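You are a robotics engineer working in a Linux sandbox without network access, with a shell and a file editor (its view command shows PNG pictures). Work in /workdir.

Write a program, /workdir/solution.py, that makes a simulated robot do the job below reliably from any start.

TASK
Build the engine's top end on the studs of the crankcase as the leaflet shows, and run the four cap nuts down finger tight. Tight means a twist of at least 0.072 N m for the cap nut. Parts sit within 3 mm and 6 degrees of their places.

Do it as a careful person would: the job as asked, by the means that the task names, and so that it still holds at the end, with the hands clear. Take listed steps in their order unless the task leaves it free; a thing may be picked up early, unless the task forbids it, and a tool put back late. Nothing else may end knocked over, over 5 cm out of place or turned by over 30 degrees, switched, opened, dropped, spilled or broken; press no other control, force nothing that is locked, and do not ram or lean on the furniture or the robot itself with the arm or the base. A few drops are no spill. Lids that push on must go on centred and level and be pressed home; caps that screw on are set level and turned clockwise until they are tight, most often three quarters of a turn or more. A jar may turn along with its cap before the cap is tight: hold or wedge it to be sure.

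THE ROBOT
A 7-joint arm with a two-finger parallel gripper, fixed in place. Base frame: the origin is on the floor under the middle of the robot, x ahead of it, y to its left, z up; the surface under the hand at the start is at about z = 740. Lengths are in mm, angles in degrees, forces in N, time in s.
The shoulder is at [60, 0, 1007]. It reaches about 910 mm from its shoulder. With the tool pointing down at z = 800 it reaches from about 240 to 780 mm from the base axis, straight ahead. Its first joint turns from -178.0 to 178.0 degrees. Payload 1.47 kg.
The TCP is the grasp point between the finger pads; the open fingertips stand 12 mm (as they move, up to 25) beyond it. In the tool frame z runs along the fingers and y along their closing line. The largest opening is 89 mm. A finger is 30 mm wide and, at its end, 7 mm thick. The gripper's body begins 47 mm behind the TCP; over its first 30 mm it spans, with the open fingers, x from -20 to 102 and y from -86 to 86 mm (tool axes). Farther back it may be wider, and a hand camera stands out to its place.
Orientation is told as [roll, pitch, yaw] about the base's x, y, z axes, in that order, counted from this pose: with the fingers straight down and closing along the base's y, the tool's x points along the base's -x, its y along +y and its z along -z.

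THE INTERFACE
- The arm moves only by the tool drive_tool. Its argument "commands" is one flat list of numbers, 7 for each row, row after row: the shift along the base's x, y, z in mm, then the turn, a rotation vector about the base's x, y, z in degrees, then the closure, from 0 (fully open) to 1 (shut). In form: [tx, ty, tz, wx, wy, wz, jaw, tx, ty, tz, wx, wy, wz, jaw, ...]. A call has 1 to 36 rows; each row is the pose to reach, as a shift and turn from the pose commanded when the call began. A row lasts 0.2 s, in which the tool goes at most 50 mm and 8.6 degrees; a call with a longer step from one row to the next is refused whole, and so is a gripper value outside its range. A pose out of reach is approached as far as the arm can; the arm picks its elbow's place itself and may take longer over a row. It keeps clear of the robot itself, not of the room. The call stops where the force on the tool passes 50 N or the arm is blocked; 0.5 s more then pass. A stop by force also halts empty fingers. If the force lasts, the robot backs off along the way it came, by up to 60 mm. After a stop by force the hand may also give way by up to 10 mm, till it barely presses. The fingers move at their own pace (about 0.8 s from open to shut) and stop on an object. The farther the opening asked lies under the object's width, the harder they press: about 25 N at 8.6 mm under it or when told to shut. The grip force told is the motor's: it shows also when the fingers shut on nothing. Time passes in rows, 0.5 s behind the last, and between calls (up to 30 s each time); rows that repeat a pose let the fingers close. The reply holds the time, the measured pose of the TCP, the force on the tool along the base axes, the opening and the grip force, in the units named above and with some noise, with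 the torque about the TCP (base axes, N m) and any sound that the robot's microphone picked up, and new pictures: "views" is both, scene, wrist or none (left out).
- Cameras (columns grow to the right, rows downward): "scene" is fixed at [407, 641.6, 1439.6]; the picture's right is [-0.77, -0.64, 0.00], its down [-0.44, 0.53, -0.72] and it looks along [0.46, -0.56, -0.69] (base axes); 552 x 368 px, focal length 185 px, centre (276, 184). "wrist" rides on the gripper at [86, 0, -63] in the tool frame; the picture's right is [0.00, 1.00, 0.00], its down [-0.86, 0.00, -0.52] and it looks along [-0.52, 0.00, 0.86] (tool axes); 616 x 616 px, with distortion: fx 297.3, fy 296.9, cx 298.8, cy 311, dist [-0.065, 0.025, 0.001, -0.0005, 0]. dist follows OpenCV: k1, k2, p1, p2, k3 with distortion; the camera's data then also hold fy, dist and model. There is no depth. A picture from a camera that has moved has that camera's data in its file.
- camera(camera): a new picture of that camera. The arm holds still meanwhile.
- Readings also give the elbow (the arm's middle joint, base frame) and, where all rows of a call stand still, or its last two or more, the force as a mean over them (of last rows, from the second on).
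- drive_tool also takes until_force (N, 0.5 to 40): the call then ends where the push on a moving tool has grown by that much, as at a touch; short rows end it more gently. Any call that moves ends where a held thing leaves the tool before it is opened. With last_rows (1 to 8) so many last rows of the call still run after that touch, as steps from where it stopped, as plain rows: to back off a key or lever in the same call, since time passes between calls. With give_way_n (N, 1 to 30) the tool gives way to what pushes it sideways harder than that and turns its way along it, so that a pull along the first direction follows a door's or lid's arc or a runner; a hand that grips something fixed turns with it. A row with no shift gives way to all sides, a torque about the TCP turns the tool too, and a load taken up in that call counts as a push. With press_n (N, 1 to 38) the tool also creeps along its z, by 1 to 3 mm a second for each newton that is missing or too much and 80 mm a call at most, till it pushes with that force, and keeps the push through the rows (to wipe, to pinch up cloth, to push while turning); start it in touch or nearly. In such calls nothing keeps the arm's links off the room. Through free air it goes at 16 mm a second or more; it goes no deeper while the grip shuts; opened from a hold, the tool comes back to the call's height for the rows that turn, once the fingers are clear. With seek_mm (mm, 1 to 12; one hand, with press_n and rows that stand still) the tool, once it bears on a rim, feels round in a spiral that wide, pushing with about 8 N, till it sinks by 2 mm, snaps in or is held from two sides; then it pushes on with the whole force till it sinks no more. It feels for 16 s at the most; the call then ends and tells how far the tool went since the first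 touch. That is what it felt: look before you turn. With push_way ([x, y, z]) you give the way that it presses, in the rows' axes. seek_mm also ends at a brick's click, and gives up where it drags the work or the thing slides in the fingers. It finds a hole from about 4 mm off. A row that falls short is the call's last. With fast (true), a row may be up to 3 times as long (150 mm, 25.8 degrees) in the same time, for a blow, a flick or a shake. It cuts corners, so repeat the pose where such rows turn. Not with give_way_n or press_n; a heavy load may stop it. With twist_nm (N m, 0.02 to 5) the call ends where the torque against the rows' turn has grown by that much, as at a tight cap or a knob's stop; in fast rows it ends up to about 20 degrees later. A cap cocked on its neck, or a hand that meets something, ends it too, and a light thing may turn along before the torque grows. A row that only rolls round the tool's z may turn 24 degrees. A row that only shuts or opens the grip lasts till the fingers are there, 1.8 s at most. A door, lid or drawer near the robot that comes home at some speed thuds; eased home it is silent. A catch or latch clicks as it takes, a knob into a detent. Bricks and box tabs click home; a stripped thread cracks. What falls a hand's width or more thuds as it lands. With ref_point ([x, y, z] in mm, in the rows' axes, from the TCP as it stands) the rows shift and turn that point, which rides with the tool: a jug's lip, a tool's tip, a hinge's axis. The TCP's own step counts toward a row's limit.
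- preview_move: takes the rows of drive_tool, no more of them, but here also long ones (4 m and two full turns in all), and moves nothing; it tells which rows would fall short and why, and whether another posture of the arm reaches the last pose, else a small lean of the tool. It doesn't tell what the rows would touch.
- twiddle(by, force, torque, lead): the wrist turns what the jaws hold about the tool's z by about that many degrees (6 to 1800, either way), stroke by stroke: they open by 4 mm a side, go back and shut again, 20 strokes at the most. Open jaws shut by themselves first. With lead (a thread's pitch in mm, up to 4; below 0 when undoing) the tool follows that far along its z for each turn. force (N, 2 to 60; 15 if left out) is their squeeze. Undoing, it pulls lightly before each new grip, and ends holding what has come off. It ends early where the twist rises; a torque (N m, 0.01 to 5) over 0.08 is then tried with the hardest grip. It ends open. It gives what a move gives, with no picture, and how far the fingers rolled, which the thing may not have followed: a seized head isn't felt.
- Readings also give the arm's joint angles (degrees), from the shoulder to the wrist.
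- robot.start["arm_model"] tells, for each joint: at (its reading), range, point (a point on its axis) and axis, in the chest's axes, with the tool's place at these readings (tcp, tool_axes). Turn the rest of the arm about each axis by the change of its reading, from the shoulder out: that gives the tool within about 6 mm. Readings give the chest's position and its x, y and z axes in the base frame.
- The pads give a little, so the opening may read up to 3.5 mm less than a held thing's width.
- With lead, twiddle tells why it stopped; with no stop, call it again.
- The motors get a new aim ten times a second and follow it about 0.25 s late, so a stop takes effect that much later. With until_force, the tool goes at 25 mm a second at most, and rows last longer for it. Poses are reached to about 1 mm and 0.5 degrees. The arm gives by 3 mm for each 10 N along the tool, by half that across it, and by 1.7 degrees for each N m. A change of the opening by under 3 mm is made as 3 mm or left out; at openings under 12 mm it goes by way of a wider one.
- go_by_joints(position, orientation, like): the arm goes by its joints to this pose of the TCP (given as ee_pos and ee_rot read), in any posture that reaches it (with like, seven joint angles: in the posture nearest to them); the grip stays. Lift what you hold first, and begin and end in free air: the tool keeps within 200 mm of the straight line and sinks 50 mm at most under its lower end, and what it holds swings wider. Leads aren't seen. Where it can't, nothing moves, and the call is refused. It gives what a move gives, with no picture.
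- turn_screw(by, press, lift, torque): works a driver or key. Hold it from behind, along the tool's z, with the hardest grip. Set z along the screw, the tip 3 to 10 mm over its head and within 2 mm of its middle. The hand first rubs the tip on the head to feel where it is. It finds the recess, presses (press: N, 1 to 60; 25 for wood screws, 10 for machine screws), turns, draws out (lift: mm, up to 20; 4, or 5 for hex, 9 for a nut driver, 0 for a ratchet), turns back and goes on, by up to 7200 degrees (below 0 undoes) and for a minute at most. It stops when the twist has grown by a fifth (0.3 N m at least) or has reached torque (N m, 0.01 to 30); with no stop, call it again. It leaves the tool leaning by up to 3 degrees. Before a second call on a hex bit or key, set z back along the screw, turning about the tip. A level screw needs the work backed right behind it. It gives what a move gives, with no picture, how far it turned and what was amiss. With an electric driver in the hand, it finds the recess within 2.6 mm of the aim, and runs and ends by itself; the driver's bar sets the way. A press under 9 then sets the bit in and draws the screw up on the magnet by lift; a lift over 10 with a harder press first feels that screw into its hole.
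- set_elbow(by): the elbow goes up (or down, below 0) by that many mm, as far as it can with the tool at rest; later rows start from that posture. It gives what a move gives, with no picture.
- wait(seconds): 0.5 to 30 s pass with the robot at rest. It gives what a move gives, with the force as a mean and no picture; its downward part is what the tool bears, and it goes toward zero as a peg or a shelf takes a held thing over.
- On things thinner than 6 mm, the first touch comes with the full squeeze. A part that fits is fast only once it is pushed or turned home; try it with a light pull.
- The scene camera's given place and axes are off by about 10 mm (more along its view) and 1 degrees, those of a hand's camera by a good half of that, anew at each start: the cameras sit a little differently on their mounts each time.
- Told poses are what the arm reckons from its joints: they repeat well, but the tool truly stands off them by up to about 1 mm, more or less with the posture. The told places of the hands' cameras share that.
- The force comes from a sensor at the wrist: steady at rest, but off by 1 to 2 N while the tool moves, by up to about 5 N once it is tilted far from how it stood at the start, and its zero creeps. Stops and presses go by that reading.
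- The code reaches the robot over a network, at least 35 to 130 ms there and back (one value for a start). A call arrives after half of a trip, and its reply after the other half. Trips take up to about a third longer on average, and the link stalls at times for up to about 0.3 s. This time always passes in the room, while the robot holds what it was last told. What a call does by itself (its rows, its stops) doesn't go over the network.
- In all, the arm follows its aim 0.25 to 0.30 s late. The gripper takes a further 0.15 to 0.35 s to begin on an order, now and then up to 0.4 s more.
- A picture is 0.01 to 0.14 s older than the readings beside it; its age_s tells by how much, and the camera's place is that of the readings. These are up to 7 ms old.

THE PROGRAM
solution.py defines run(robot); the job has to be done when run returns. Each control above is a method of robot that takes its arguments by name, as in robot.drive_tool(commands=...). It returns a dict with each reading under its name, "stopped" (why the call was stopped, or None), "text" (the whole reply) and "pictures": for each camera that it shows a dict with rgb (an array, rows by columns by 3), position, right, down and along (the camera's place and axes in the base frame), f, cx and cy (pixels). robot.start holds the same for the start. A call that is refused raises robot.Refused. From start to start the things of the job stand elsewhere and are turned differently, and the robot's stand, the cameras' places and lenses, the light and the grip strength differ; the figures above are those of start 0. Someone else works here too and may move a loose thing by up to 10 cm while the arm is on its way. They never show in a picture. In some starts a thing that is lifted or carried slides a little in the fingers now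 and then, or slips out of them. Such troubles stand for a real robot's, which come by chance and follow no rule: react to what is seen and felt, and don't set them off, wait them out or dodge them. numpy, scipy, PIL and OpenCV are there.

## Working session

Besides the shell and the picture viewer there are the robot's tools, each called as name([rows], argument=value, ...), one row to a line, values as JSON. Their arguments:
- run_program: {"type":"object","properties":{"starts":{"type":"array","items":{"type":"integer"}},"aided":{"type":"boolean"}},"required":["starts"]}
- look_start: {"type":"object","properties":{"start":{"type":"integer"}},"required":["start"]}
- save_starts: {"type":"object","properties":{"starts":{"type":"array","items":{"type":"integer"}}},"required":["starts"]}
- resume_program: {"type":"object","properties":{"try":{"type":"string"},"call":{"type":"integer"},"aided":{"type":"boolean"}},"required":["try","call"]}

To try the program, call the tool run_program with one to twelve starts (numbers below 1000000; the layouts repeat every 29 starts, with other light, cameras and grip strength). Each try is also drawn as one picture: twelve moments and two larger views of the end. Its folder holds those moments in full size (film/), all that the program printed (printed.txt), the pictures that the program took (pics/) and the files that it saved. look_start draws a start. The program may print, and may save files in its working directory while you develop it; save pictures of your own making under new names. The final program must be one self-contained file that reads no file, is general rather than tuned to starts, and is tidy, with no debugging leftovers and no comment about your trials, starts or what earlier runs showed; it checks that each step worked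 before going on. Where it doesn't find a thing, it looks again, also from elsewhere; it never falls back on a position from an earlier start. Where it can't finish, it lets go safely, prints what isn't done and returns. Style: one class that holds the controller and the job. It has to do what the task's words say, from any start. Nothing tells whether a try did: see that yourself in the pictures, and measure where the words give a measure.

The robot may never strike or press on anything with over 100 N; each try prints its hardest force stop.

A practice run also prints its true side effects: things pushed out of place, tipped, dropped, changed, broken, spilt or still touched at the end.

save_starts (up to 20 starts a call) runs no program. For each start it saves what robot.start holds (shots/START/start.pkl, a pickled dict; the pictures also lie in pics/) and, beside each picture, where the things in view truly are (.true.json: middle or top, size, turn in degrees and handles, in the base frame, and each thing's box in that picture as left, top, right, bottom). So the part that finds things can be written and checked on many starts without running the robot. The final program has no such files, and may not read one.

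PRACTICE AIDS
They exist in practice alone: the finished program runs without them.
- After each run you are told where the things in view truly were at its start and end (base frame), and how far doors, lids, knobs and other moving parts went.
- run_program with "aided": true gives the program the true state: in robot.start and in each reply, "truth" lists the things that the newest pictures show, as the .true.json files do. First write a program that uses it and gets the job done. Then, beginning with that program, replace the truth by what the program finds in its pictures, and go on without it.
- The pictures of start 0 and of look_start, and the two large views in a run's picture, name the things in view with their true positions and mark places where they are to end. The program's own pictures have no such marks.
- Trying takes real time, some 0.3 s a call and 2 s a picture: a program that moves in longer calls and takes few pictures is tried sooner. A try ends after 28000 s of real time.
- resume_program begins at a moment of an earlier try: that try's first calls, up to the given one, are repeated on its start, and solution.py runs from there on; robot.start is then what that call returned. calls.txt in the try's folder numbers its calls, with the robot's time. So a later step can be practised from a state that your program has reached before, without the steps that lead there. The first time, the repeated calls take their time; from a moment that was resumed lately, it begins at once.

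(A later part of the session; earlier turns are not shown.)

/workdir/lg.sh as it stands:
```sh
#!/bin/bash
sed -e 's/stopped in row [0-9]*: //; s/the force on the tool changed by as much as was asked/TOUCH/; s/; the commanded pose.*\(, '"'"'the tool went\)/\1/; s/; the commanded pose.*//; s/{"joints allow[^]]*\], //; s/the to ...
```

run_program(starts=[1,2,4,5,8,10,12,14,17,18], aided=true)

```text
start 1: the program ran to its end; ended at 3341 s after 1419 calls; force stops 0; side effects: none; picture: runs/033_start1/film.png
truly, at the start (base frame, mm): new cylinder barrel middle [359.0, -423.0, 778.0], turned -6.0 degrees; new cylinder head middle [636.0, -393.0, 766.0], turned -122.0 degrees; finned cam cover middle [668.0, -108.0, 752.0], turned 49.0 degrees; base gasket middle [389.0, 115.0, 753.0], turned -91.0 degrees; fire ring gasket middle [501.0, 114.0, 753.0], turned -91.0 degrees; cover gasket middle [613.0, 112.0, 753.0], turned -91.0 degrees; hollow dowel middle [677.0, -7.0, 748.0], turned -45.0 degrees; hollow dowel middle [451.0, -104.0, 748.0], turned -145.0 degrees; hollow dowel middle [498.0, -400.0, 748.0], turned -20.0 degrees; hollow dowel middle [560.0, -299.0, 748.0], turned 106.0 degrees; new camshaft middle [475.0, -462.0, 755.0], turned -130.0 degrees; cap nut middle [479.0, -214.0, 756.0], turned 78.0 degrees; cap nut middle [606.0, 136.0, 748.0], turned -157.0 degrees; cap nut middle [625.0, -269.0, 748.0], turned 177.0 degrees; cap nut middle [391.0, 193.0, 748.0], turned -8.0 degrees; dowel block middle [380.0, -143.0, 749.0], turned -90.0 degrees
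truly, at the end (base frame, mm): new cylinder barrel middle [531.0, -142.0, 867.0], turned -90.0 degrees; new cylinder head middle [531.0, -142.0, 933.0], turned -90.0 degrees; finned cam cover middle [531.0, -137.0, 972.0], turned -90.0 degrees; fire ring gasket middle [531.0, -137.0, 906.0], turned -90.0 degrees; cover gasket middle [530.0, -138.0, 959.0], turned -90.0 degrees; cap nut middle [465.0, -213.0, 754.0], turned 113.0 degrees; cap nut middle [557.0, -178.0, 993.0], turned 146.0 degrees; dowel block middle [380.0, -143.0, 749.0], turned -90.0 degrees; gasket rest middle [501.0, 113.0, 746.0], turned -91.0 degrees; piston ring box middle [530.0, -575.0, 748.0], turned -86.0 degrees; top end leaflet middle [861.0, -308.0, 873.0], turned -90.0 degrees
truly, parts that move: brown mailer left inner wall turns from 90 (shut) to 0 (open) degrees: 0 at the start, 0 to 0 on the way, 0 at the end; brown mailer left wall top turns from 90 (shut) to 0 (open) degrees: 0 at the start, 0 to 0 on the way, 0 at the end; brown mailer left outer wall turns from 90 (shut) to 0 (open) degrees: -0 at the start, -0 to -0 on the way, -0 at the end; brown mailer left front ear turns from 90 (shut) to 0 (open) degrees: -0 at the start, -0 to -0 on the way, -0 at the end; brown mailer left lid wing turns from 90 (shut) to 0 (open) degrees: 0 at the start, 0 to 0 on the way, 0 at the end; brown mailer left back ear turns from 90 (shut) to 0 (open) degrees: 0 at the start, 0 to 0 on the way, 0 at the end; brown mailer front wall turns from 90 (shut) to 0 (open) degrees: 0 at the start, 0 to 0 on the way, 0 at the end

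start 2: the program ran to its end; ended at 1979 s after 781 calls; force stops 0; side effects: none; picture: runs/033_start2/film.png
truly, at the start (base frame, mm): new cylinder barrel middle [289.0, 184.0, 778.0], turned 27.0 degrees; new cylinder head middle [427.0, 292.0, 766.0], turned 31.0 degrees; finned cam cover middle [456.0, 451.0, 752.0], turned -33.0 degrees; base gasket middle [-4.0, 555.0, 753.0], turned -41.0 degrees; fire ring gasket middle [70.0, 640.0, 753.0], turned -41.0 degrees; cover gasket middle [143.0, 724.0, 753.0], turned -41.0 degrees; hollow dowel middle [365.0, 614.0, 748.0], turned -75.0 degrees; hollow dowel middle [233.0, 381.0, 748.0], turned -118.0 degrees; hollow dowel middle [321.0, 586.0, 748.0], turned -18.0 degrees; new camshaft middle [354.0, 385.0, 755.0], turned -142.0 degrees; cap nut middle [119.0, 795.0, 748.0], turned -162.0 degrees; cap nut middle [153.0, 542.0, 748.0], turned -63.0 degrees; cap nut middle [-68.0, 600.0, 748.0], turned -170.0 degrees
truly, at the end (base frame, mm): new cylinder barrel middle [263.0, 487.0, 867.0], turned -46.0 degrees; new cylinder head middle [264.0, 486.0, 933.0], turned -45.0 degrees; finned cam cover middle [259.0, 490.0, 972.0], turned -45.0 degrees; cover gasket middle [261.0, 488.0, 959.0], turned -44.0 degrees; cap nut middle [268.0, 520.0, 993.0], turned 13.0 degrees; cap nut middle [230.0, 482.0, 993.0], turned 76.0 degrees; cap nut middle [269.0, 442.0, 993.0], turned -85.0 degrees; cap nut middle [308.0, 480.0, 993.0], turned 118.0 degrees; dowel block middle [158.0, 380.0, 749.0], turned -45.0 degrees
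truly, parts that move: brown mailer left inner wall turns from 90 (shut) to 0 (open) degrees: 0 at the start, 0 to 0 on the way, 0 at the end; brown mailer left wall top turns from 90 (shut) to 0 (open) degrees: 0 at the start, 0 to 0 on the way, 0 at the end; brown mailer left front ear turns from 90 (shut) to 0 (open) degrees: -0 at the start, -0 to -0 on the way, -0 at the end; brown mailer left outer wall turns from 90 (shut) to 0 (open) degrees: -0 at the start, -0 to -0 on the way, -0 at the end; brown mailer front wall turns from 90 (shut) to 0 (open) degrees: 0 at the start, 0 to 0 on the way, 0 at the end; brown mailer left back ear turns from 90 (shut) to 0 (open) degrees: 0 at the start, 0 to 0 on the way, 0 at the end

start 4: the program ran to its end; ended at 1343 s after 528 calls; force stops 0; side effects: none; picture: runs/033_start4/film.png
truly, at the start (base frame, mm): new cylinder barrel middle [376.0, -223.0, 778.0], turned -88.0 degrees; new cylinder head middle [523.0, -256.0, 766.0], turned -176.0 degrees; finned cam cover middle [667.0, -215.0, 752.0], turned -110.0 degrees; base gasket middle [375.0, 316.0, 753.0], turned -100.0 degrees; fire ring gasket middle [494.0, 307.0, 753.0], turned -94.0 degrees; cover gasket middle [605.0, 300.0, 753.0], turned -94.0 degrees; hollow dowel middle [582.0, 201.0, 748.0], turned 82.0 degrees; hollow dowel middle [588.0, -74.0, 748.0], turned -102.0 degrees; hollow dowel middle [439.0, 180.0, 748.0], turned -167.0 degrees; hollow dowel middle [686.0, 50.0, 748.0], turned -70.0 degrees; new camshaft middle [441.0, 248.0, 755.0], turned -51.0 degrees; cap nut middle [609.0, 288.0, 746.0], turned -178.0 degrees; cap nut middle [391.0, 394.0, 746.0], turned 123.0 degrees; cap nut middle [315.0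, -31.0, 748.0], turned 33.0 degrees; cap nut middle [437.0, 145.0, 746.0], turned -44.0 degrees; gasket rest middle [493.0, 307.0, 746.0], turned -94.0 degrees
truly, at the end (base frame, mm): new cylinder barrel middle [376.0, -223.0, 778.0], turned -88.0 degrees; new cylinder head middle [523.0, -256.0, 766.0], turned -176.0 degrees; finned cam cover middle [667.0, -215.0, 752.0], turned -110.0 degrees; base gasket middle [530.0, 62.0, 845.0], turned -90.0 degrees; fire ring gasket middle [494.0, 307.0, 753.0], turned -94.0 degrees; cover gasket middle [605.0, 300.0, 753.0], turned -94.0 degrees; hollow dowel middle [530.0, 218.0, 748.0], turned 82.0 degrees; hollow dowel middle [503.0, 78.0, 840.0], turned -131.0 degrees; hollow dowel middle [557.0, 22.0, 840.0], turned -57.0 degrees; hollow dowel middle [686.0, 50.0, 748.0], turned -70.0 degrees; new camshaft middle [364.0, -376.0, 755.0], turned 91.0 degrees; cap nut middle [391.0, 394.0, 746.0], turned 123.0 degrees; cap nut middle [315.0, -31.0, 748.0], turned 33.0 degrees; cap nut middle [437.0, 145.0, 746.0], turned -44.0 degrees; dowel block middle [369.0, -4.0, 749.0], turned -89.0 degrees; spark plug box middle [416.0, -375.0, 750.0], turned -6.0 degrees
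truly, parts that move: brown mailer left inner wall turns from 90 (shut) to 0 (open) degrees: 0 at the start, 0 to 0 on the way, 0 at the end; brown mailer left wall top turns from 90 (shut) to 0 (open) degrees: 0 at the start, 0 to 0 on the way, 0 at the end; brown mailer left front ear turns from 90 (shut) to 0 (open) degrees: -0 at the start, -0 to -0 on the way, -0 at the end; brown mailer left outer wall turns from 90 (shut) to 0 (open) degrees: -0 at the start, -0 to -0 on the way, -0 at the end

start 5: the program ran to its end; ended at 1514 s after 568 calls; force stops 0; side effects: none; picture: runs/033_start5/film.png
truly, at the start (base frame, mm): new cylinder barrel middle [328.0, 78.0, 778.0], turned 14.0 degrees; new cylinder head middle [471.0, 151.0, 766.0], turned 1.0 degrees; finned cam cover middle [602.0, 165.0, 752.0], turned 97.0 degrees; base gasket middle [329.0, 654.0, 753.0], turned -93.0 degrees; fire ring gasket middle [441.0, 648.0, 753.0], turned -93.0 degrees; cover gasket middle [553.0, 641.0, 753.0], turned -93.0 degrees; hollow dowel middle [620.0, 399.0, 748.0], turned 46.0 degrees; hollow dowel middle [258.0, 448.0, 748.0], turned -104.0 degrees; hollow dowel middle [580.0, 310.0, 748.0], turned 6.0 degrees; new camshaft middle [322.0, 621.0, 760.0], turned -103.0 degrees; cap nut middle [417.0, 692.0, 762.0], turned 151.0 degrees; cap nut middle [338.0, 444.0, 760.0], turned -49.0 degrees; cap nut middle [629.0, 505.0, 748.0], turned -34.0 degrees; cap nut middle [453.0, 549.0, 747.0], turned -6.0 degrees; spark plug box middle [365.0, -25.0, 750.0], turned -6.0 degrees
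truly, at the end (base frame, mm): new cylinder barrel middle [328.0, 78.0, 778.0], turned 14.0 degrees; new cylinder head middle [471.0, 151.0, 766.0], turned 1.0 degrees; finned cam cover middle [602.0, 165.0, 752.0], turned 97.0 degrees; base gasket middle [329.0, 654.0, 753.0], turned -93.0 degrees; fire ring gasket middle [441.0, 648.0, 753.0], turned -93.0 degrees; cover gasket middle [553.0, 641.0, 753.0], turned -93.0 degrees; hollow dowel middle [258.0, 448.0, 748.0], turned -104.0 degrees; hollow dowel middle [453.0, 428.0, 840.0], turned 61.0 degrees; new camshaft middle [322.0, 621.0, 760.0], turned -103.0 degrees; cap nut middle [417.0, 692.0, 762.0], turned 151.0 degrees; cap nut middle [338.0, 444.0, 760.0], turned -49.0 degrees; gasket rest middle [441.0, 647.0, 746.0], turned -93.0 degrees; dowel block middle [336.0, 394.0, 749.0], turned -86.0 degrees
truly, parts that move: brown mailer left wall top turns from 90 (shut) to 0 (open) degrees: 0 at the start, 0 to 0 on the way, 0 at the end; brown mailer left inner wall turns from 90 (shut) to 0 (open) degrees: 0 at the start, 0 to 0 on the way, 0 at the end; brown mailer left outer wall turns from 90 (shut) to 0 (open) degrees: -0 at the start, -0 to -0 on the way, -0 at the end; brown mailer left back ear turns from 90 (shut) to 0 (open) degrees: 0 at the start, 0 to 0 on the way, 0 at the end; brown mailer left front ear turns from 90 (shut) to 0 (open) degrees: -0 at the start, -0 to -0 on the way, -0 at the end; brown mailer left lid wing turns from 90 (shut) to 0 (open) degrees: 0 at the start, 0 to 0 on the way, 0 at the end

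start 8: the program ran to its end; ended at 1480 s after 636 calls; force stops 0; side effects: none; picture: runs/033_start8/film.png
truly, at the start (base frame, mm): new cylinder barrel middle [403.0, -239.0, 778.0], turned 5.0 degrees; new cylinder head middle [519.0, -117.0, 766.0], turned -171.0 degrees; finned cam cover middle [623.0, -265.0, 752.0], turned 82.0 degrees; base gasket middle [377.0, 306.0, 753.0], turned -89.0 degrees; fire ring gasket middle [489.0, 309.0, 753.0], turned -89.0 degrees; cover gasket middle [601.0, 311.0, 753.0], turned -89.0 degrees; hollow dowel middle [685.0, 93.0, 748.0], turned 121.0 degrees; hollow dowel middle [657.0, -82.0, 748.0], turned -104.0 degrees; hollow dowel middle [692.0, -48.0, 748.0], turned -45.0 degrees; hollow dowel middle [509.0, 193.0, 748.0], turned -124.0 degrees; new camshaft middle [333.0, 93.0, 761.0], turned 38.0 degrees; cap nut middle [436.0, -59.0, 746.0], turned -177.0 degrees; cap nut middle [650.0, 239.0, 746.0], turned -74.0 degrees; cap nut middle [487.0, 356.0, 762.0], turned 104.0 degrees
truly, at the end (base frame, mm): new cylinder barrel middle [530.0, 58.0, 867.0], turned -90.0 degrees; new cylinder head middle [519.0, -117.0, 766.0], turned -171.0 degrees; finned cam cover middle [623.0, -265.0, 752.0], turned 82.0 degrees; fire ring gasket middle [530.0, 63.0, 910.0], turned -88.0 degrees; cover gasket middle [601.0, 311.0, 753.0], turned -89.0 degrees; hollow dowel middle [557.0, 23.0, 905.0], turned -67.0 degrees; new camshaft middle [333.0, 93.0, 761.0], turned 38.0 degrees; cap nut middle [436.0, -59.0, 746.0], turned -177.0 degrees; cap nut middle [367.0, -257.0, 748.0], turned -77.0 degrees; spark plug box middle [415.0, -375.0, 750.0], turned -6.0 degrees; piston ring box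 middle [530.0, -375.0, 748.0], turned -86.0 degrees; chain link box middle [625.0, -375.0, 748.0], turned -96.0 degrees; brown mailer left inner wall middle [453.0, -478.0, 741.0], turned to 0.0 degrees (shut 90.0, open 0.0); dowel block middle [378.0, 32.0, 749.0], turned -96.0 degrees; brown mailer left wall top middle [453.0, -512.0, 741.0], turned to 0.0 degrees (shut 90.0, open 0.0); brown mailer left outer wall middle [453.0, -547.0, 741.0], turned to -0.0 degrees (shut 90.0, open 0.0)
truly, parts that move: brown mailer left inner wall turns from 90 (shut) to 0 (open) degrees: 0 at the start, 0 to 0 on the way, 0 at the end; brown mailer left wall top turns from 90 (shut) to 0 (open) degrees: 0 at the start, 0 to 0 on the way, 0 at the end; brown mailer left outer wall turns from 90 (shut) to 0 (open) degrees: -0 at the start, -0 to -0 on the way, -0 at the end; brown mailer left front ear turns from 90 (shut) to 0 (open) degrees: -0 at the start, -0 to -0 on the way, -0 at the end; brown mailer left back ear turns from 90 (shut) to 0 (open) degrees: 0 at the start, 0 to 0 on the way, 0 at the end; brown mailer left lid wing turns from 90 (shut) to 0 (open) degrees: 0 at the start, 0 to 0 on the way, 0 at the end

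start 10: the program ran to its end; ended at 2142 s after 881 calls; force stops 0; side effects: none; picture: runs/033_start10/film.png
truly, at the start (base frame, mm): new cylinder barrel middle [502.0, 76.0, 778.0], turned 162.0 degrees; new cylinder head middle [639.0, 150.0, 766.0], turned 144.0 degrees; finned cam cover middle [627.0, 332.0, 752.0], turned -61.0 degrees; base gasket middle [114.0, 417.0, 753.0], turned -49.0 degrees; fire ring gasket middle [198.0, 491.0, 753.0], turned -49.0 degrees; cover gasket middle [282.0, 565.0, 753.0], turned -49.0 degrees; hollow dowel middle [425.0, 564.0, 748.0], turned -113.0 degrees; hollow dowel middle [377.0, 618.0, 748.0], turned 44.0 degrees; hollow dowel middle [519.0, 203.0, 748.0], turned -73.0 degrees; new camshaft middle [158.0, 269.0, 755.0], turned 126.0 degrees; cap nut middle [265.0, 542.0, 762.0], turned -165.0 degrees; cap nut middle [181.0, 396.0, 752.0], turned -99.0 degrees; cap nut middle [140.0, 472.0, 748.0], turned 34.0 degrees; cap nut middle [365.0, 259.0, 748.0], turned 72.0 degrees; gasket rest middle [198.0, 491.0, 746.0], turned -49.0 degrees
truly, at the end (base frame, mm): new cylinder barrel middle [405.0, 345.0, 867.0], turned -45.0 degrees; new cylinder head middle [404.0, 345.0, 933.0], turned -45.0 degrees; finned cam cover middle [401.0, 349.0, 972.0], turned -45.0 degrees; cover gasket middle [402.0, 349.0, 959.0], turned -45.0 degrees; cap nut middle [449.0, 339.0, 993.0], turned 107.0 degrees; cap nut middle [371.0, 340.0, 993.0], turned -21.0 degrees; cap nut middle [411.0, 301.0, 993.0], turned 16.0 degrees; cap nut middle [409.0, 378.0, 993.0], turned 73.0 degrees; dowel block middle [278.0, 230.0, 749.0], turned -47.0 degrees
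truly, parts that move: brown mailer left inner wall turns from 90 (shut) to 0 (open) degrees: 0 at the start, 0 to 0 on the way, 0 at the end; brown mailer left wall top turns from 90 (shut) to 0 (open) degrees: 0 at the start, 0 to 0 on the way, 0 at the end; brown mailer left front ear turns from 90 (shut) to 0 (open) degrees: -0 at the start, -0 to -0 on the way, -0 at the end; brown mailer left outer wall turns from 90 (shut) to 0 (open) degrees: -0 at the start, -0 to -0 on the way, -0 at the end; brown mailer left back ear turns from 90 (shut) to 0 (open) degrees: 0 at the start, 0 to 0 on the way, 0 at the end; brown mailer left lid wing turns from 90 (shut) to 0 (open) degrees: 0 at the start, 0 to 0 on the way, 0 at the end; brown mailer front wall turns from 90 (shut) to 0 (open) degrees: 0 at the start, 0 to 0 on the way, 0 at the end

start 12: the program ran to its end; ended at 1324 s after 511 calls; force stops 0; side effects: none; picture: runs/033_start12/film.png
truly, at the start (base frame, mm): new cylinder barrel middle [734.0, -267.0, 778.0], turned 53.0 degrees; new cylinder head middle [796.0, -115.0, 766.0], turned 94.0 degrees; finned cam cover middle [855.0, 58.0, 752.0], turned 132.0 degrees; base gasket middle [362.0, 146.0, 753.0], turned -44.0 degrees; fire ring gasket middle [441.0, 226.0, 753.0], turned -44.0 degrees; cover gasket middle [519.0, 306.0, 753.0], turned -44.0 degrees; hollow dowel middle [617.0, -54.0, 748.0], turned -128.0 degrees; hollow dowel middle [294.0, 89.0, 748.0], turned 140.0 degrees; hollow dowel middle [492.0, 128.0, 748.0], turned 102.0 degrees; new camshaft middle [645.0, -177.0, 755.0], turned -47.0 degrees; cap nut middle [494.0, 318.0, 746.0], turned -163.0 degrees; cap nut middle [679.0, 165.0, 748.0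], turned 63.0 degrees; cap nut middle [559.0, -179.0, 748.0], turned -27.0 degrees; cap nut middle [614.0, -112.0, 760.0], turned -107.0 degrees; gasket rest middle [441.0, 225.0, 746.0], turned -44.0 degrees
truly, at the end (base frame, mm): new cylinder barrel middle [734.0, -267.0, 778.0], turned 53.0 degrees; new cylinder head middle [796.0, -115.0, 766.0], turned 94.0 degrees; finned cam cover middle [830.0, 65.0, 752.0], turned 133.0 degrees; base gasket middle [614.0, 66.0, 845.0], turned -46.0 degrees; fire ring gasket middle [441.0, 226.0, 753.0], turned -44.0 degrees; cover gasket middle [519.0, 306.0, 753.0], turned -44.0 degrees; hollow dowel middle [583.0, 57.0, 840.0], turned 150.0 degrees; hollow dowel middle [721.0, 121.0, 748.0], turned 101.0 degrees; hollow dowel middle [661.0, 56.0, 840.0], turned -34.0 degrees; new camshaft middle [645.0, -177.0, 755.0], turned -47.0 degrees; cap nut middle [494.0, 318.0, 746.0], turned -163.0 degrees; cap nut middle [559.0, -179.0, 748.0], turned -27.0 degrees; cap nut middle [614.0, -112.0, 760.0], turned -107.0 degrees; spark plug box middle [841.0, -325.0, 750.0], turned 39.0 degrees; dowel block middle [511.0, -45.0, 749.0], turned -45.0 degrees; piston ring box middle [923.0, -244.0, 748.0], turned -41.0 degrees
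truly, parts that move: brown mailer left inner wall turns from 90 (shut) to 0 (open) degrees: 0 at the start, 0 to 0 on the way, 0 at the end; brown mailer left wall top turns from 90 (shut) to 0 (open) degrees: 0 at the start, 0 to 0 on the way, 0 at the end; brown mailer left outer wall turns from 90 (shut) to 0 (open) degrees: -0 at the start, -0 to -0 on the way, -0 at the end; brown mailer left front ear turns from 90 (shut) to 0 (open) degrees: -0 at the start, -0 to -0 on the way, -0 at the end

start 14: the program ran to its end; ended at 1546 s after 616 calls; force stops 0; side effects: none; picture: runs/033_start14/film.png
truly, at the start (base frame, mm): new cylinder barrel middle [347.0, 169.0, 778.0], turned 9.0 degrees; new cylinder head middle [582.0, 134.0, 766.0], turned 20.0 degrees; finned cam cover middle [659.0, 296.0, 752.0], turned -79.0 degrees; base gasket middle [335.0, 655.0, 753.0], turned -90.0 degrees; fire ring gasket middle [447.0, 654.0, 753.0], turned -90.0 degrees; cover gasket middle [559.0, 653.0, 753.0], turned -90.0 degrees; hollow dowel middle [443.0, 552.0, 748.0], turned 56.0 degrees; hollow dowel middle [512.0, 237.0, 748.0], turned -42.0 degrees; hollow dowel middle [394.0, 267.0, 748.0], turned 75.0 degrees; new camshaft middle [307.0, 318.0, 767.0], turned -98.0 degrees; cap nut middle [360.0, 249.0, 746.0], turned -87.0 degrees; cap nut middle [431.0, 284.0, 748.0], turned -90.0 degrees; cap nut middle [295.0, 591.0, 748.0], turned -163.0 degrees; dowel block middle [330.0, 407.0, 749.0], turned -90.0 degrees
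truly, at the end (base frame, mm): new cylinder barrel middle [347.0, 169.0, 778.0], turned 9.0 degrees; new cylinder head middle [582.0, 134.0, 766.0], turned 20.0 degrees; finned cam cover middle [659.0, 296.0, 752.0], turned -79.0 degrees; base gasket middle [335.0, 655.0, 753.0], turned -90.0 degrees; fire ring gasket middle [447.0, 654.0, 753.0], turned -90.0 degrees; cover gasket middle [559.0, 653.0, 753.0], turned -90.0 degrees; hollow dowel middle [443.0, 552.0, 748.0], turned 56.0 degrees; hollow dowel middle [507.0, 372.0, 840.0], turned -125.0 degrees; hollow dowel middle [512.0, 237.0, 748.0], turned -42.0 degrees; hollow dowel middle [394.0, 267.0, 748.0], turned 75.0 degrees; new camshaft middle [307.0, 318.0, 767.0], turned -98.0 degrees; cap nut middle [360.0, 249.0, 746.0], turned -87.0 degrees; cap nut middle [431.0, 284.0, 748.0], turned -90.0 degrees; cap nut middle [295.0, 591.0, 748.0], turned -163.0 degrees; dowel block middle [330.0, 407.0, 749.0], turned -90.0 degrees; gasket rest middle [447.0, 653.0, 746.0], turned -90.0 degrees
truly, parts that move: brown mailer left inner wall turns from 90 (shut) to 0 (open) degrees: 0 at the start, 0 to 0 on the way, 0 at the end; brown mailer left wall top turns from 90 (shut) to 0 (open) degrees: 0 at the start, 0 to 0 on the way, 0 at the end; brown mailer left outer wall turns from 90 (shut) to 0 (open) degrees: -0 at the start, -0 to -0 on the way, -0 at the end; brown mailer left front ear turns from 90 (shut) to 0 (open) degrees: -0 at the start, -0 to -0 on the way, -0 at the end; brown mailer left lid wing turns from 90 (shut) to 0 (open) degrees: 0 at the start, 0 to 0 on the way, 0 at the end; brown mailer left back ear turns from 90 (shut) to 0 (open) degrees: 0 at the start, 0 to 0 on the way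, 0 at the end

start 17: the program ran to its end; ended at 1191 s after 419 calls; force stops 0; side effects: none; picture: runs/033_start17/film.png
truly, at the start (base frame, mm): new cylinder barrel middle [709.0, -127.0, 778.0], turned -38.0 degrees; new cylinder head middle [815.0, -43.0, 766.0], turned 118.0 degrees; finned cam cover middle [878.0, 125.0, 752.0], turned 148.0 degrees; base gasket middle [343.0, 291.0, 753.0], turned -46.0 degrees; fire ring gasket middle [424.0, 368.0, 753.0], turned -46.0 degrees; cover gasket middle [505.0, 445.0, 753.0], turned -46.0 degrees; hollow dowel middle [632.0, -43.0, 748.0], turned 34.0 degrees; hollow dowel middle [473.0, 282.0, 748.0], turned -125.0 degrees; hollow dowel middle [690.0, 100.0, 748.0], turned -126.0 degrees; new camshaft middle [484.0, 30.0, 755.0], turned 135.0 degrees; cap nut middle [601.0, -41.0, 747.0], turned -126.0 degrees; cap nut middle [347.0, 247.0, 762.0], turned -166.0 degrees; cap nut middle [621.0, 376.0, 748.0], turned -179.0 degrees; cap nut middle [481.0, 419.0, 762.0], turned -170.0 degrees; gasket rest middle [424.0, 367.0, 746.0], turned -46.0 degrees; dowel block middle [511.0, 97.0, 749.0], turned -45.0 degrees
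truly, at the end (base frame, mm): new cylinder barrel middle [709.0, -127.0, 778.0], turned -38.0 degrees; new cylinder head middle [815.0, -43.0, 766.0], turned 118.0 degrees; finned cam cover middle [878.0, 125.0, 752.0], turned 148.0 degrees; base gasket middle [343.0, 291.0, 753.0], turned -46.0 degrees; fire ring gasket middle [424.0, 368.0, 753.0], turned -46.0 degrees; cover gasket middle [505.0, 445.0, 753.0], turned -46.0 degrees; hollow dowel middle [632.0, -43.0, 748.0], turned 34.0 degrees; hollow dowel middle [661.0, 197.0, 840.0], turned 139.0 degrees; hollow dowel middle [723.0, 247.0, 748.0], turned 26.0 degrees; hollow dowel middle [661.0, 198.0, 856.0], turned -52.0 degrees; new camshaft middle [484.0, 30.0, 755.0], turned 135.0 degrees; cap nut middle [601.0, -41.0, 747.0], turned -126.0 degrees; cap nut middle [621.0, 376.0, 748.0], turned -179.0 degrees; cap nut middle [481.0, 419.0, 762.0], turned -170.0 degrees; spark plug box middle [841.0, -184.0, 750.0], turned 39.0 degrees; dowel block middle [511.0, 97.0, 749.0], turned -45.0 degrees
truly, parts that move: brown mailer left inner wall turns from 90 (shut) to 0 (open) degrees: 0 at the start, 0 to 0 on the way, 0 at the end; brown mailer left wall top turns from 90 (shut) to 0 (open) degrees: 0 at the start, 0 to 0 on the way, 0 at the end; brown mailer left outer wall turns from 90 (shut) to 0 (open) degrees: -0 at the start, -0 to -0 on the way, -0 at the end

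start 18: the program ran to its end; ended at 1862 s after 733 calls; force stops 1, the hardest at 52 N; side effects: none; picture: runs/033_start18/film.png
truly, at the start (base frame, mm): new cylinder barrel middle [771.0, -242.0, 778.0], turned -47.0 degrees; new cylinder head middle [840.0, -68.0, 766.0], turned -2.0 degrees; finned cam cover middle [767.0, 188.0, 752.0], turned -27.0 degrees; base gasket middle [360.0, 151.0, 753.0], turned -46.0 degrees; fire ring gasket middle [440.0, 229.0, 753.0], turned -46.0 degrees; cover gasket middle [521.0, 307.0, 753.0], turned -46.0 degrees; hollow dowel middle [555.0, -103.0, 748.0], turned -179.0 degrees; hollow dowel middle [506.0, -43.0, 748.0], turned -100.0 degrees; hollow dowel middle [720.0, -172.0, 748.0], turned -128.0 degrees; new camshaft middle [654.0, -37.0, 755.0], turned -48.0 degrees; cap nut middle [545.0, 197.0, 748.0], turned 130.0 degrees; cap nut middle [437.0, 162.0, 748.0], turned -77.0 degrees; cap nut middle [418.0, 274.0, 762.0], turned 168.0 degrees; cap nut middle [665.0, -155.0, 748.0], turned -118.0 degrees
truly, at the end (base frame, mm): new cylinder barrel middle [652.0, 98.0, 867.0], turned -45.0 degrees; new cylinder head middle [840.0, -68.0, 766.0], turned -2.0 degrees; finned cam cover middle [767.0, 188.0, 752.0], turned -27.0 degrees; fire ring gasket middle [440.0, 229.0, 753.0], turned -46.0 degrees; cover gasket middle [521.0, 307.0, 753.0], turned -46.0 degrees; new camshaft middle [470.0, 64.0, 767.0], turned -45.0 degrees; cap nut middle [545.0, 197.0, 748.0], turned 130.0 degrees; cap nut middle [437.0, 162.0, 748.0], turned -77.0 degrees; cap nut middle [418.0, 274.0, 762.0], turned 168.0 degrees; cap nut middle [665.0, -155.0, 748.0], turned -118.0 degrees; dowel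 block middle [546.0, -9.0, 749.0], turned -45.0 degrees; spark plug box middle [877.0, -290.0, 750.0], turned 39.0 degrees; piston ring box middle [958.0, -209.0, 748.0], turned -41.0 degrees; chain link box middle [1025.0, -141.0, 748.0], turned -51.0 degrees; gasket rest middle [441.0, 229.0, 746.0], turned -46.0 degrees; top end leaflet middle [1058.0, 155.0, 873.0], turned -45.0 degrees
truly, parts that move: brown mailer left inner wall turns from 90 (shut) to 0 (open) degrees: 0 at the start, 0 to 0 on the way, 0 at the end; brown mailer left wall top turns from 90 (shut) to 0 (open) degrees: 0 at the start, 0 to 0 on the way, 0 at the end; brown mailer left front ear turns from 90 (shut) to 0 (open) degrees: -0 at the start, -0 to -0 on the way, -0 at the end
```

```bash
cd /workdir; awk 'NR%8==0{print $1,$4,$8,$9}' /tmp/mem.log | tr '\n' ';'; echo; for d in runs/033_*; do echo "$d $(tail -1 $d/log.txt)"; done; ./lg.sh runs/033_start2/log.txt | cut -c1-125 | head -150
```

```text
06:40:59 2124 1860 4.41;06:48:59 2336 1647 4.79;06:57:00 2318 1666 5.10;07:05:00 1275 2709 1.29;07:13:00 521 3463 0.03;07:21:00 583 3400 0.08;07:29:01 580 3403 0.09;07:37:01 552 3432 0.18;
runs/033_start1 real 3759 cpu 323 MB 349
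runs/033_start10 real 2233 cpu 139 MB 329
runs/033_start12 real 1543 cpu 322 MB 330
runs/033_start14 real 1867 cpu 468 MB 330
runs/033_start17 real 1546 cpu 397 MB 331
runs/033_start18 real 2197 cpu 402 MB 335
runs/033_start2 real 2289 cpu 146 MB 300
runs/033_start4 real 1614 cpu 334 MB 330
runs/033_start5 real 1777 cpu 370 MB 335
runs/033_start8 real 1708 cpu 257 MB 348
   8   swing refused
  90 cal 2647
  90 stock bk0.99 rk0.78 bl1.00 hd0.98 cr0.95 bt0.91 ft0.92 ct0.95 ct0.47 ct0.86 ct0.87 ct0.84 ct0.74 dl0.83 dl0.64 dl0.62 dl
  90 engine [268.9 480.9 840. ] -45.01
  90 == dowel #43 real 243
 131   locate dowel [-34, 115, 0] r641 moved 0.5 e [ 0.1  0.1 -0.2] tilt 0/0
 131   take dowel lean 30 roll 0 open 23 cost 4.3 seat
 147   confirm 0.88 [-1.   0.3  0.1] e [ 0.1  0.1 -0.2] tilt 0/0
 155   held w10.0
 160   inspect [0. 0. 0.] [0. 0. 0.] e [ 0.4 -0.1 -1.1] tilt 1/0
 169   lowered to -0.2 [ 0.2 -0.5  0.6]
 183   fitted 0.81 [0. 0. 0.] tilt 0.0
 183   sits True e [ 0.3 -0.1  0. ] tilt 3/0
 183 == dowel #79 real 355
 200   locate dowel [-23, 166, 0] r685 moved 0.5 e [-0.3  0.2  0.1] tilt 0/1
 200   take dowel lean -0 roll 0 open 23 cost 6.0 seat
 211   confirm 0.87 [-0.4  0.1 -0.2] e [-0.3  0.2  0.1] tilt 0/1
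 219   held w10.0
 225   inspect [0. 0. 0.] [0. 0. 0.] e [-0.5  0.1  0.4] tilt 1/0
 230   lowered to +0.4 [-0.3 -0.2  0.1]
 245   fitted 0.51 [0. 0. 1.] tilt 0.0
 245   sits True e [-0.3  0.2  0. ] tilt 3/0
 245 == base gasket #115 real 415
 256   locate base gasket [-229, -135, 14] r550 moved 1.0 e [-0.5 -0.5 -0.3] tilt 0/0 yaw -0.3
 256   take base gasket lean 35 roll 0 open 84 cost 3.6 seat
 270   confirm 0.85 [ 0.  -0.3 -0.1] e [-0.5 -0.5 -0.3] tilt 0/0 yaw -0.3
 279   held w74.0
 285   inspect [0. 0. 0.] [0. 0. 0.] e [ 0.3 -0.1 -0.1] tilt 2/0 yaw 0.0
      #141 drive z867.5 F[-0.4, 0.6, -0.3] w74.0 TOUCH
      #142 drive z860.3 F[-0.5, 0.5, 1.5] w74.0 it sank and bears again, or is held from two sides, 'went': [-0.1, -1.3, -2.4
 307   lowered to -3.2 [-0.3  0.9  7.3]
 325   fitted 0.64 [0.3 0.  0.6] tilt 0.3
 325   sits True e [ 0.4 -0.6  0.5] tilt 0/0 yaw 0.0
 325 == barrel #154 real 490
 336   locate barrel [230, -184, 76] r302 moved 0.2 e [-0.6 -0.2 -0. ] tilt 0/0 yaw 0.3
 336   take barrel lean 0 roll 0 open 37 cost 3.7 seat
 344   confirm 1.00 [0.  0.2 0.6] e [-0.6 -0.2 -0. ] tilt 0/0 yaw 0.3
 352   held w25.6
 360   inspect [ 0.   0.5 -0.7] [0.5 0.1 0.3] e [-0.8  0.4 -0.7] tilt 0/0 yaw 0.4
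 369   lowered to -0.0 [ 0.  -0.3 -7.5]
 386   fitted 0.91 [ 0.3 -0.1  0.6] tilt 0.2
 386   sits True e [-0.6  0.1  0. ] tilt 0/0 yaw -1.0
 386 == dowel #192 real 538
 401   locate dowel [77, 111, 0] r606 moved 0.6 e [0.4 0.1 0. ] tilt 0/1
 401   take dowel lean -0 roll 0 open 23 cost 1.1 seat
 414   confirm 0.82 [-0.  -0.4 -0.1] e [0.4 0.1 0. ] tilt 0/1
 421   held w10.0
 425   inspect [0. 0. 0.] [0. 0. 0.] e [ 0.1 -0.  -0.1] tilt 1/0
      #218 drive z957.6 F[-0.6, -1.4, 1.7] w10.0 TOUCH
      #219 drive z947.4 F[0.0, -0.2, 1.9] w10.0 it sank and bears again, or is held from two sides, 'went': [-0.4, -0.5, -8.7
 434   lowered to -3.9 [-0.6 -1.4  5.3]
 448   fitted 0.82 [0. 0. 1.] tilt 0.0
 448   sits True e [ 0.3 -0.1  0. ] tilt 1/0
 448 == dowel #229 real 587
 471   locate dowel [49, -92, 0] r419 moved 0.2 e [-0.  -0.3  0.1] tilt 0/1
 471   take dowel lean 36 roll 0 open 23 cost 4.7 seat
 495   confirm 0.59 [0.3 0.3 0.1] e [-0.  -0.3  0.1] tilt 0/1
 502   held w10.0
 509   inspect [0. 0. 0.] [0. 0. 0.] e [ 1.1 -0.7  0.7] tilt 0/0
 515   lowered to -0.1 [-1.6  1.5 -0.2]
 529   fitted 0.93 [0. 0. 1.] tilt 0.0
 529   sits True e [-0.3  0.2  0. ] tilt 1/0
 529 == fire ring gasket #272 real 641
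 542   locate fire ring gasket [-238, -24, 14] r632 moved 0.8 e [ 0.   0.3 -0.5] tilt 0/0 yaw -0.2
 542   take fire ring gasket lean 0 roll 0 open 84 cost 8.5 seat
 559   confirm 0.90 [ 0.1  0.  -0.1] e [ 0.   0.3 -0.5] tilt 0/0 yaw -0.2
 567   held w74.0
 572   inspect [0. 0. 0.] [0. 0. 0.] e [-0.6 -0.2 -0.7] tilt 0/0 yaw 0.1
 578   lowered to +0.3 [-0.6 -0.3 -0.6]
 591   fitted 0.80 [0.6 0.3 0.9] tilt 0.2
 591   sits True e [0.4 0.8 0.2] tilt 0/0 yaw -1.0
 591 == head #314 real 699
 600   locate head [251, -10, 53] r477 moved 0.4 e [-0.4 -0.6 -0.6] tilt 0/0 yaw -0.5
 600   take head lean -0 roll -0 open 38 cost 0.6 seat
 610   confirm 0.96 [-0.3  0.1 -0.2] e [-0.4 -0.6 -0.6] tilt 0/0 yaw -0.5
 618   held w26.8
 625   inspect [-0.2  0.5  0.8] [ 0.5 -0.  -0.1] e [ 0.  -0.7 -0.9] tilt 0/0 yaw -0.3
 632   lowered to +0.5 [-0.5 -0.8 -6.4]
 645   fitted 0.90 [0.3 0.3 0.7] tilt 0.1
 645   sits True e [0.1 0.8 0.5] tilt 0/0 yaw 0.0
 645 == camshaft #348 real 763
 654   locate camshaft [132, -3, 13] r485 moved 3.4 e [-0.7 -0.4  1.8] tilt 2/95 yaw -0.9
 654   take camshaft lean 0 roll -5 open 89 cost 1.2 seat
 666   confirm 0.49 [-1.3  2.  -1.7] e [-0.7 -0.4  1.8] tilt 2/95 yaw -0.9
 674   held w80.3
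 681   inspect [-3.6 -1.6  1.2] [-3.1 -0.   0.8] e [0.5 2.5 2. ] tilt 4/87 yaw -1.1
 690   lowered to +0.0 [-0.8 -0.2  1.1]
 702   fitted 0.58 [-0.3  0.5  1.3] tilt 1.6
 702   sits True e [0.2 0.1 1. ] tilt 34/90 yaw 0.0
 702 == cover gasket #386 real 819
 719   locate cover gasket [-246, 88, 14] r722 moved 0.9 e [ 0.8 -0.1 -0.4] tilt 0/0 yaw -0.2
 719   take cover gasket lean -45 roll 0 open 20 cost 9.7 seat
 739   confirm 0.97 [ 0.4 -0.1 -0.2] e [ 0.8 -0.1 -0.4] tilt 0/0 yaw -0.2
 747   held w10.0
 753   inspect [0. 0. 0.] [0. 0. 0.] e [-0.  -0.6 -0.6] tilt 0/0 yaw -0.3
 757   lowered to +0.3 [-1.6  1.8 -0.8]
 769   fitted 0.84 [1.7 0.1 0.8] tilt 0.5
 769   sits True e [ 1.8 -0.6  0. ] tilt 0/0 yaw 1.0
 769 == cover #424 real 875
 779   locate cover [170, 118, 25] r602 moved 0.7 e [-0.8 -0.6 -0.9] tilt 0/0 yaw 0.4
 779   take cover lean -0 roll -0 open 58 cost 0.6 seat
 794   confirm 0.94 [-0.1 -0.  -0. ] e [-0.8 -0.6 -0.9] tilt 0/0 yaw 0.4
 802   held w43.9
 807   inspect [ 0.5  0.4 -0.5] [0.4 0.5 0.1] e [-0.5  0.5 -0.5] tilt 1/0 yaw -0.2
 812   lowered to +1.1 [ 0.3 -0.3 -0.6]
 824   fitted 0.78 [-0.6 -0.3  0.6] tilt 0.4
 824   sits True e [-1.  -0.6  0. ] tilt 0/0 yaw 0.0
 824 == cap nut #461 real 923
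 842   locate cap nut [317, -152, 0] r353 moved 0.0 e [-0.2 -0.5 -0.2] tilt 0/0
 842   take cap nut lean -0 roll 0 open 26 cost 0.0 seat
 854   confirm 0.96 [-0.2  0.   0. ] e [-0.2 -0.5 -0.2] tilt 0/0
 862   held w13.7
 869   inspect [0. 0. 0.] [0. 0. 0.] e [-0.3  0.  -0.5] tilt 0/0
      #489 drive z1019.9 F[-0.7, -0.4, -0.2] w13.7 TOUCH
      #499 twidd z1013.4 F[-0.7, -0.1, 0.0] w19.2 the twist at the wrist rose to the torque asked for {'fingers rolled': 27.0
1057   fitted 0.90 [ 0.4 -0.4  0. ] tilt 0.0
1057   sits True e [ 0.3 -0.1  0.2] tilt 0/0
1057 == cap nut #509 real 1158
1075   locate cap nut [-122, -34, 0] r551 moved 0.4 e [-0.1 -0.9 -0.2] tilt 0/0
1075   take cap nut lean 12 roll 0 open 26 cost 8.0 PARK
1087   confirm 0.00 [0. 0. 0.] e [-20.6  52.1  -0.2] tilt 0/0
the cap nut has been moved; trying again
1146 stock bk0.99 rk0.82 ct0.86 ct0.83 ct0.78
1170   locate cap nut [-142, 19, 0] r606 moved 0.4 e [-0.  -1.  -0.5] tilt 0/0
1170   take cap nut lean 12 roll 0 open 26 cost 7.8 PARK
1182   confirm 0.96 [-0.5 -0.2  0. ] e [-0.  -1.  -0.5] tilt 0/0
1190   held w12.0
1210   parked cap nut [200, 76, 0] r560
1221   locate cap nut [199, 75, 0] r558 moved 1.5 e [ 0.  -0.6 -0.5] tilt 0/0
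1221   take cap nut lean -0 roll 0 open 26 cost 0.1 seat
1235   confirm 0.96 [0. 0. 0.] e [ 0.  -0.6 -0.5] tilt 0/0
1243   held w12.0
1249   inspect [0. 0. 0.] [0. 0. 0.] e [-0.5  0.1 -0.5] tilt 0/0
      #619 twidd z1014.9 F[-0.3, -0.1, -0.1] w19.6 it turns too hard, or the strokes slip, at about 0.11 N m {'fingers rolled
1428   fitted 0.91 [-0.2 -0.5  0. ] tilt 0.0
1428   sits True e [-0.3  0.2  0.2] tilt 0/0
1428 == cap nut #628 real 1528
1447   locate cap nut [-319, -150, 0] r614 moved 0.5 e [ 0.1  0.  -0.2] tilt 0/0
1447   take cap nut lean -0 roll 0 open 26 cost 8.2 PARK
1461   confirm 0.87 [0.8 0.2 0. ] e [ 0.1  0.  -0.2] tilt 0/0
1469   held w13.7
1493   parked cap nut [196, -84, 0] r400
1502   locate cap nut [196, -84, 0] r400 moved 0.4 e [-0.  -0.9 -0.2] tilt 0/0
1502   take cap nut lean -0 roll 0 open 26 cost 0.0 seat
1516   confirm 0.96 [-0.2  0.   0. ] e [-0.  -0.9 -0.2] tilt 0/0
1523   held w13.7
1529   inspect [0. 0. 0.] [0. 0. 0.] e [-0.2 -0.  -0.1] tilt 0/0
      #697 twidd z1013.9 F[-0.3, -0.3, -0.2] w21.2 the twist at the wrist rose to the torque asked for {'fingers rolled': 692
1704   fitted 0.88 [ 0.2 -0.5  0. ] tilt 0.0
1704   sits True e [-0.4 -0.5  0.2] tilt 0/0
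```

```bash
cd /workdir; ls; wc -l src/*.py; cat lg.sh; cat mk.sh; ls runs | tail -15
```

```text
__pycache__
base_dev.py
cal0.npy
cal0.py
dev
last.sh
lg.sh
lib.py
m2.py
m3.py
meas.py
mk.sh
mont.py
off.py
par.sh
pics
runs
shots
solution.py
src
start0
t1.py
v
vis_dev.py
  194 src/00_head.py
  131 src/05_parts.py
   27 src/10_init.py
  117 src/20_motion.py
  118 src/30_camera.py
   90 src/40_edges.py
   80 src/45_relief.py
  238 src/50_finding.py
   97 src/55_travel.py
  135 src/57_looking.py
  231 src/60_grasps.py
   73 src/65_dragging.py
  134 src/70_handling.py
  134 src/80_job.py
 1799 total
#!/bin/bash
sed -e 's/stopped in row [0-9]*: //; s/the force on the tool changed by as much as was asked/TOUCH/; s/; the commanded pose.*\(, '"'"'the tool went\)/\1/; s/; the commanded pose.*//; s/{"joints allow[^]]*\], //; s/the tool went since the first touch/went/; s/true-est/e/; s/ q \[.*//' "$@" | grep -v "None {'fingers rolled': 720" | cut -c1-150
#!/bin/bash
cd /workdir; cat src/[0-9]*.py > lib.py; cp lib.py solution.py
for f in "$@"; do cat dev/$f >> solution.py; done
python3 -m py_compile solution.py
032_start4
032_start5
032_start6
032_start7
032_start8
033_start1
033_start10
033_start12
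033_start14
033_start17
033_start18
033_start2
033_start4
033_start5
033_start8
```

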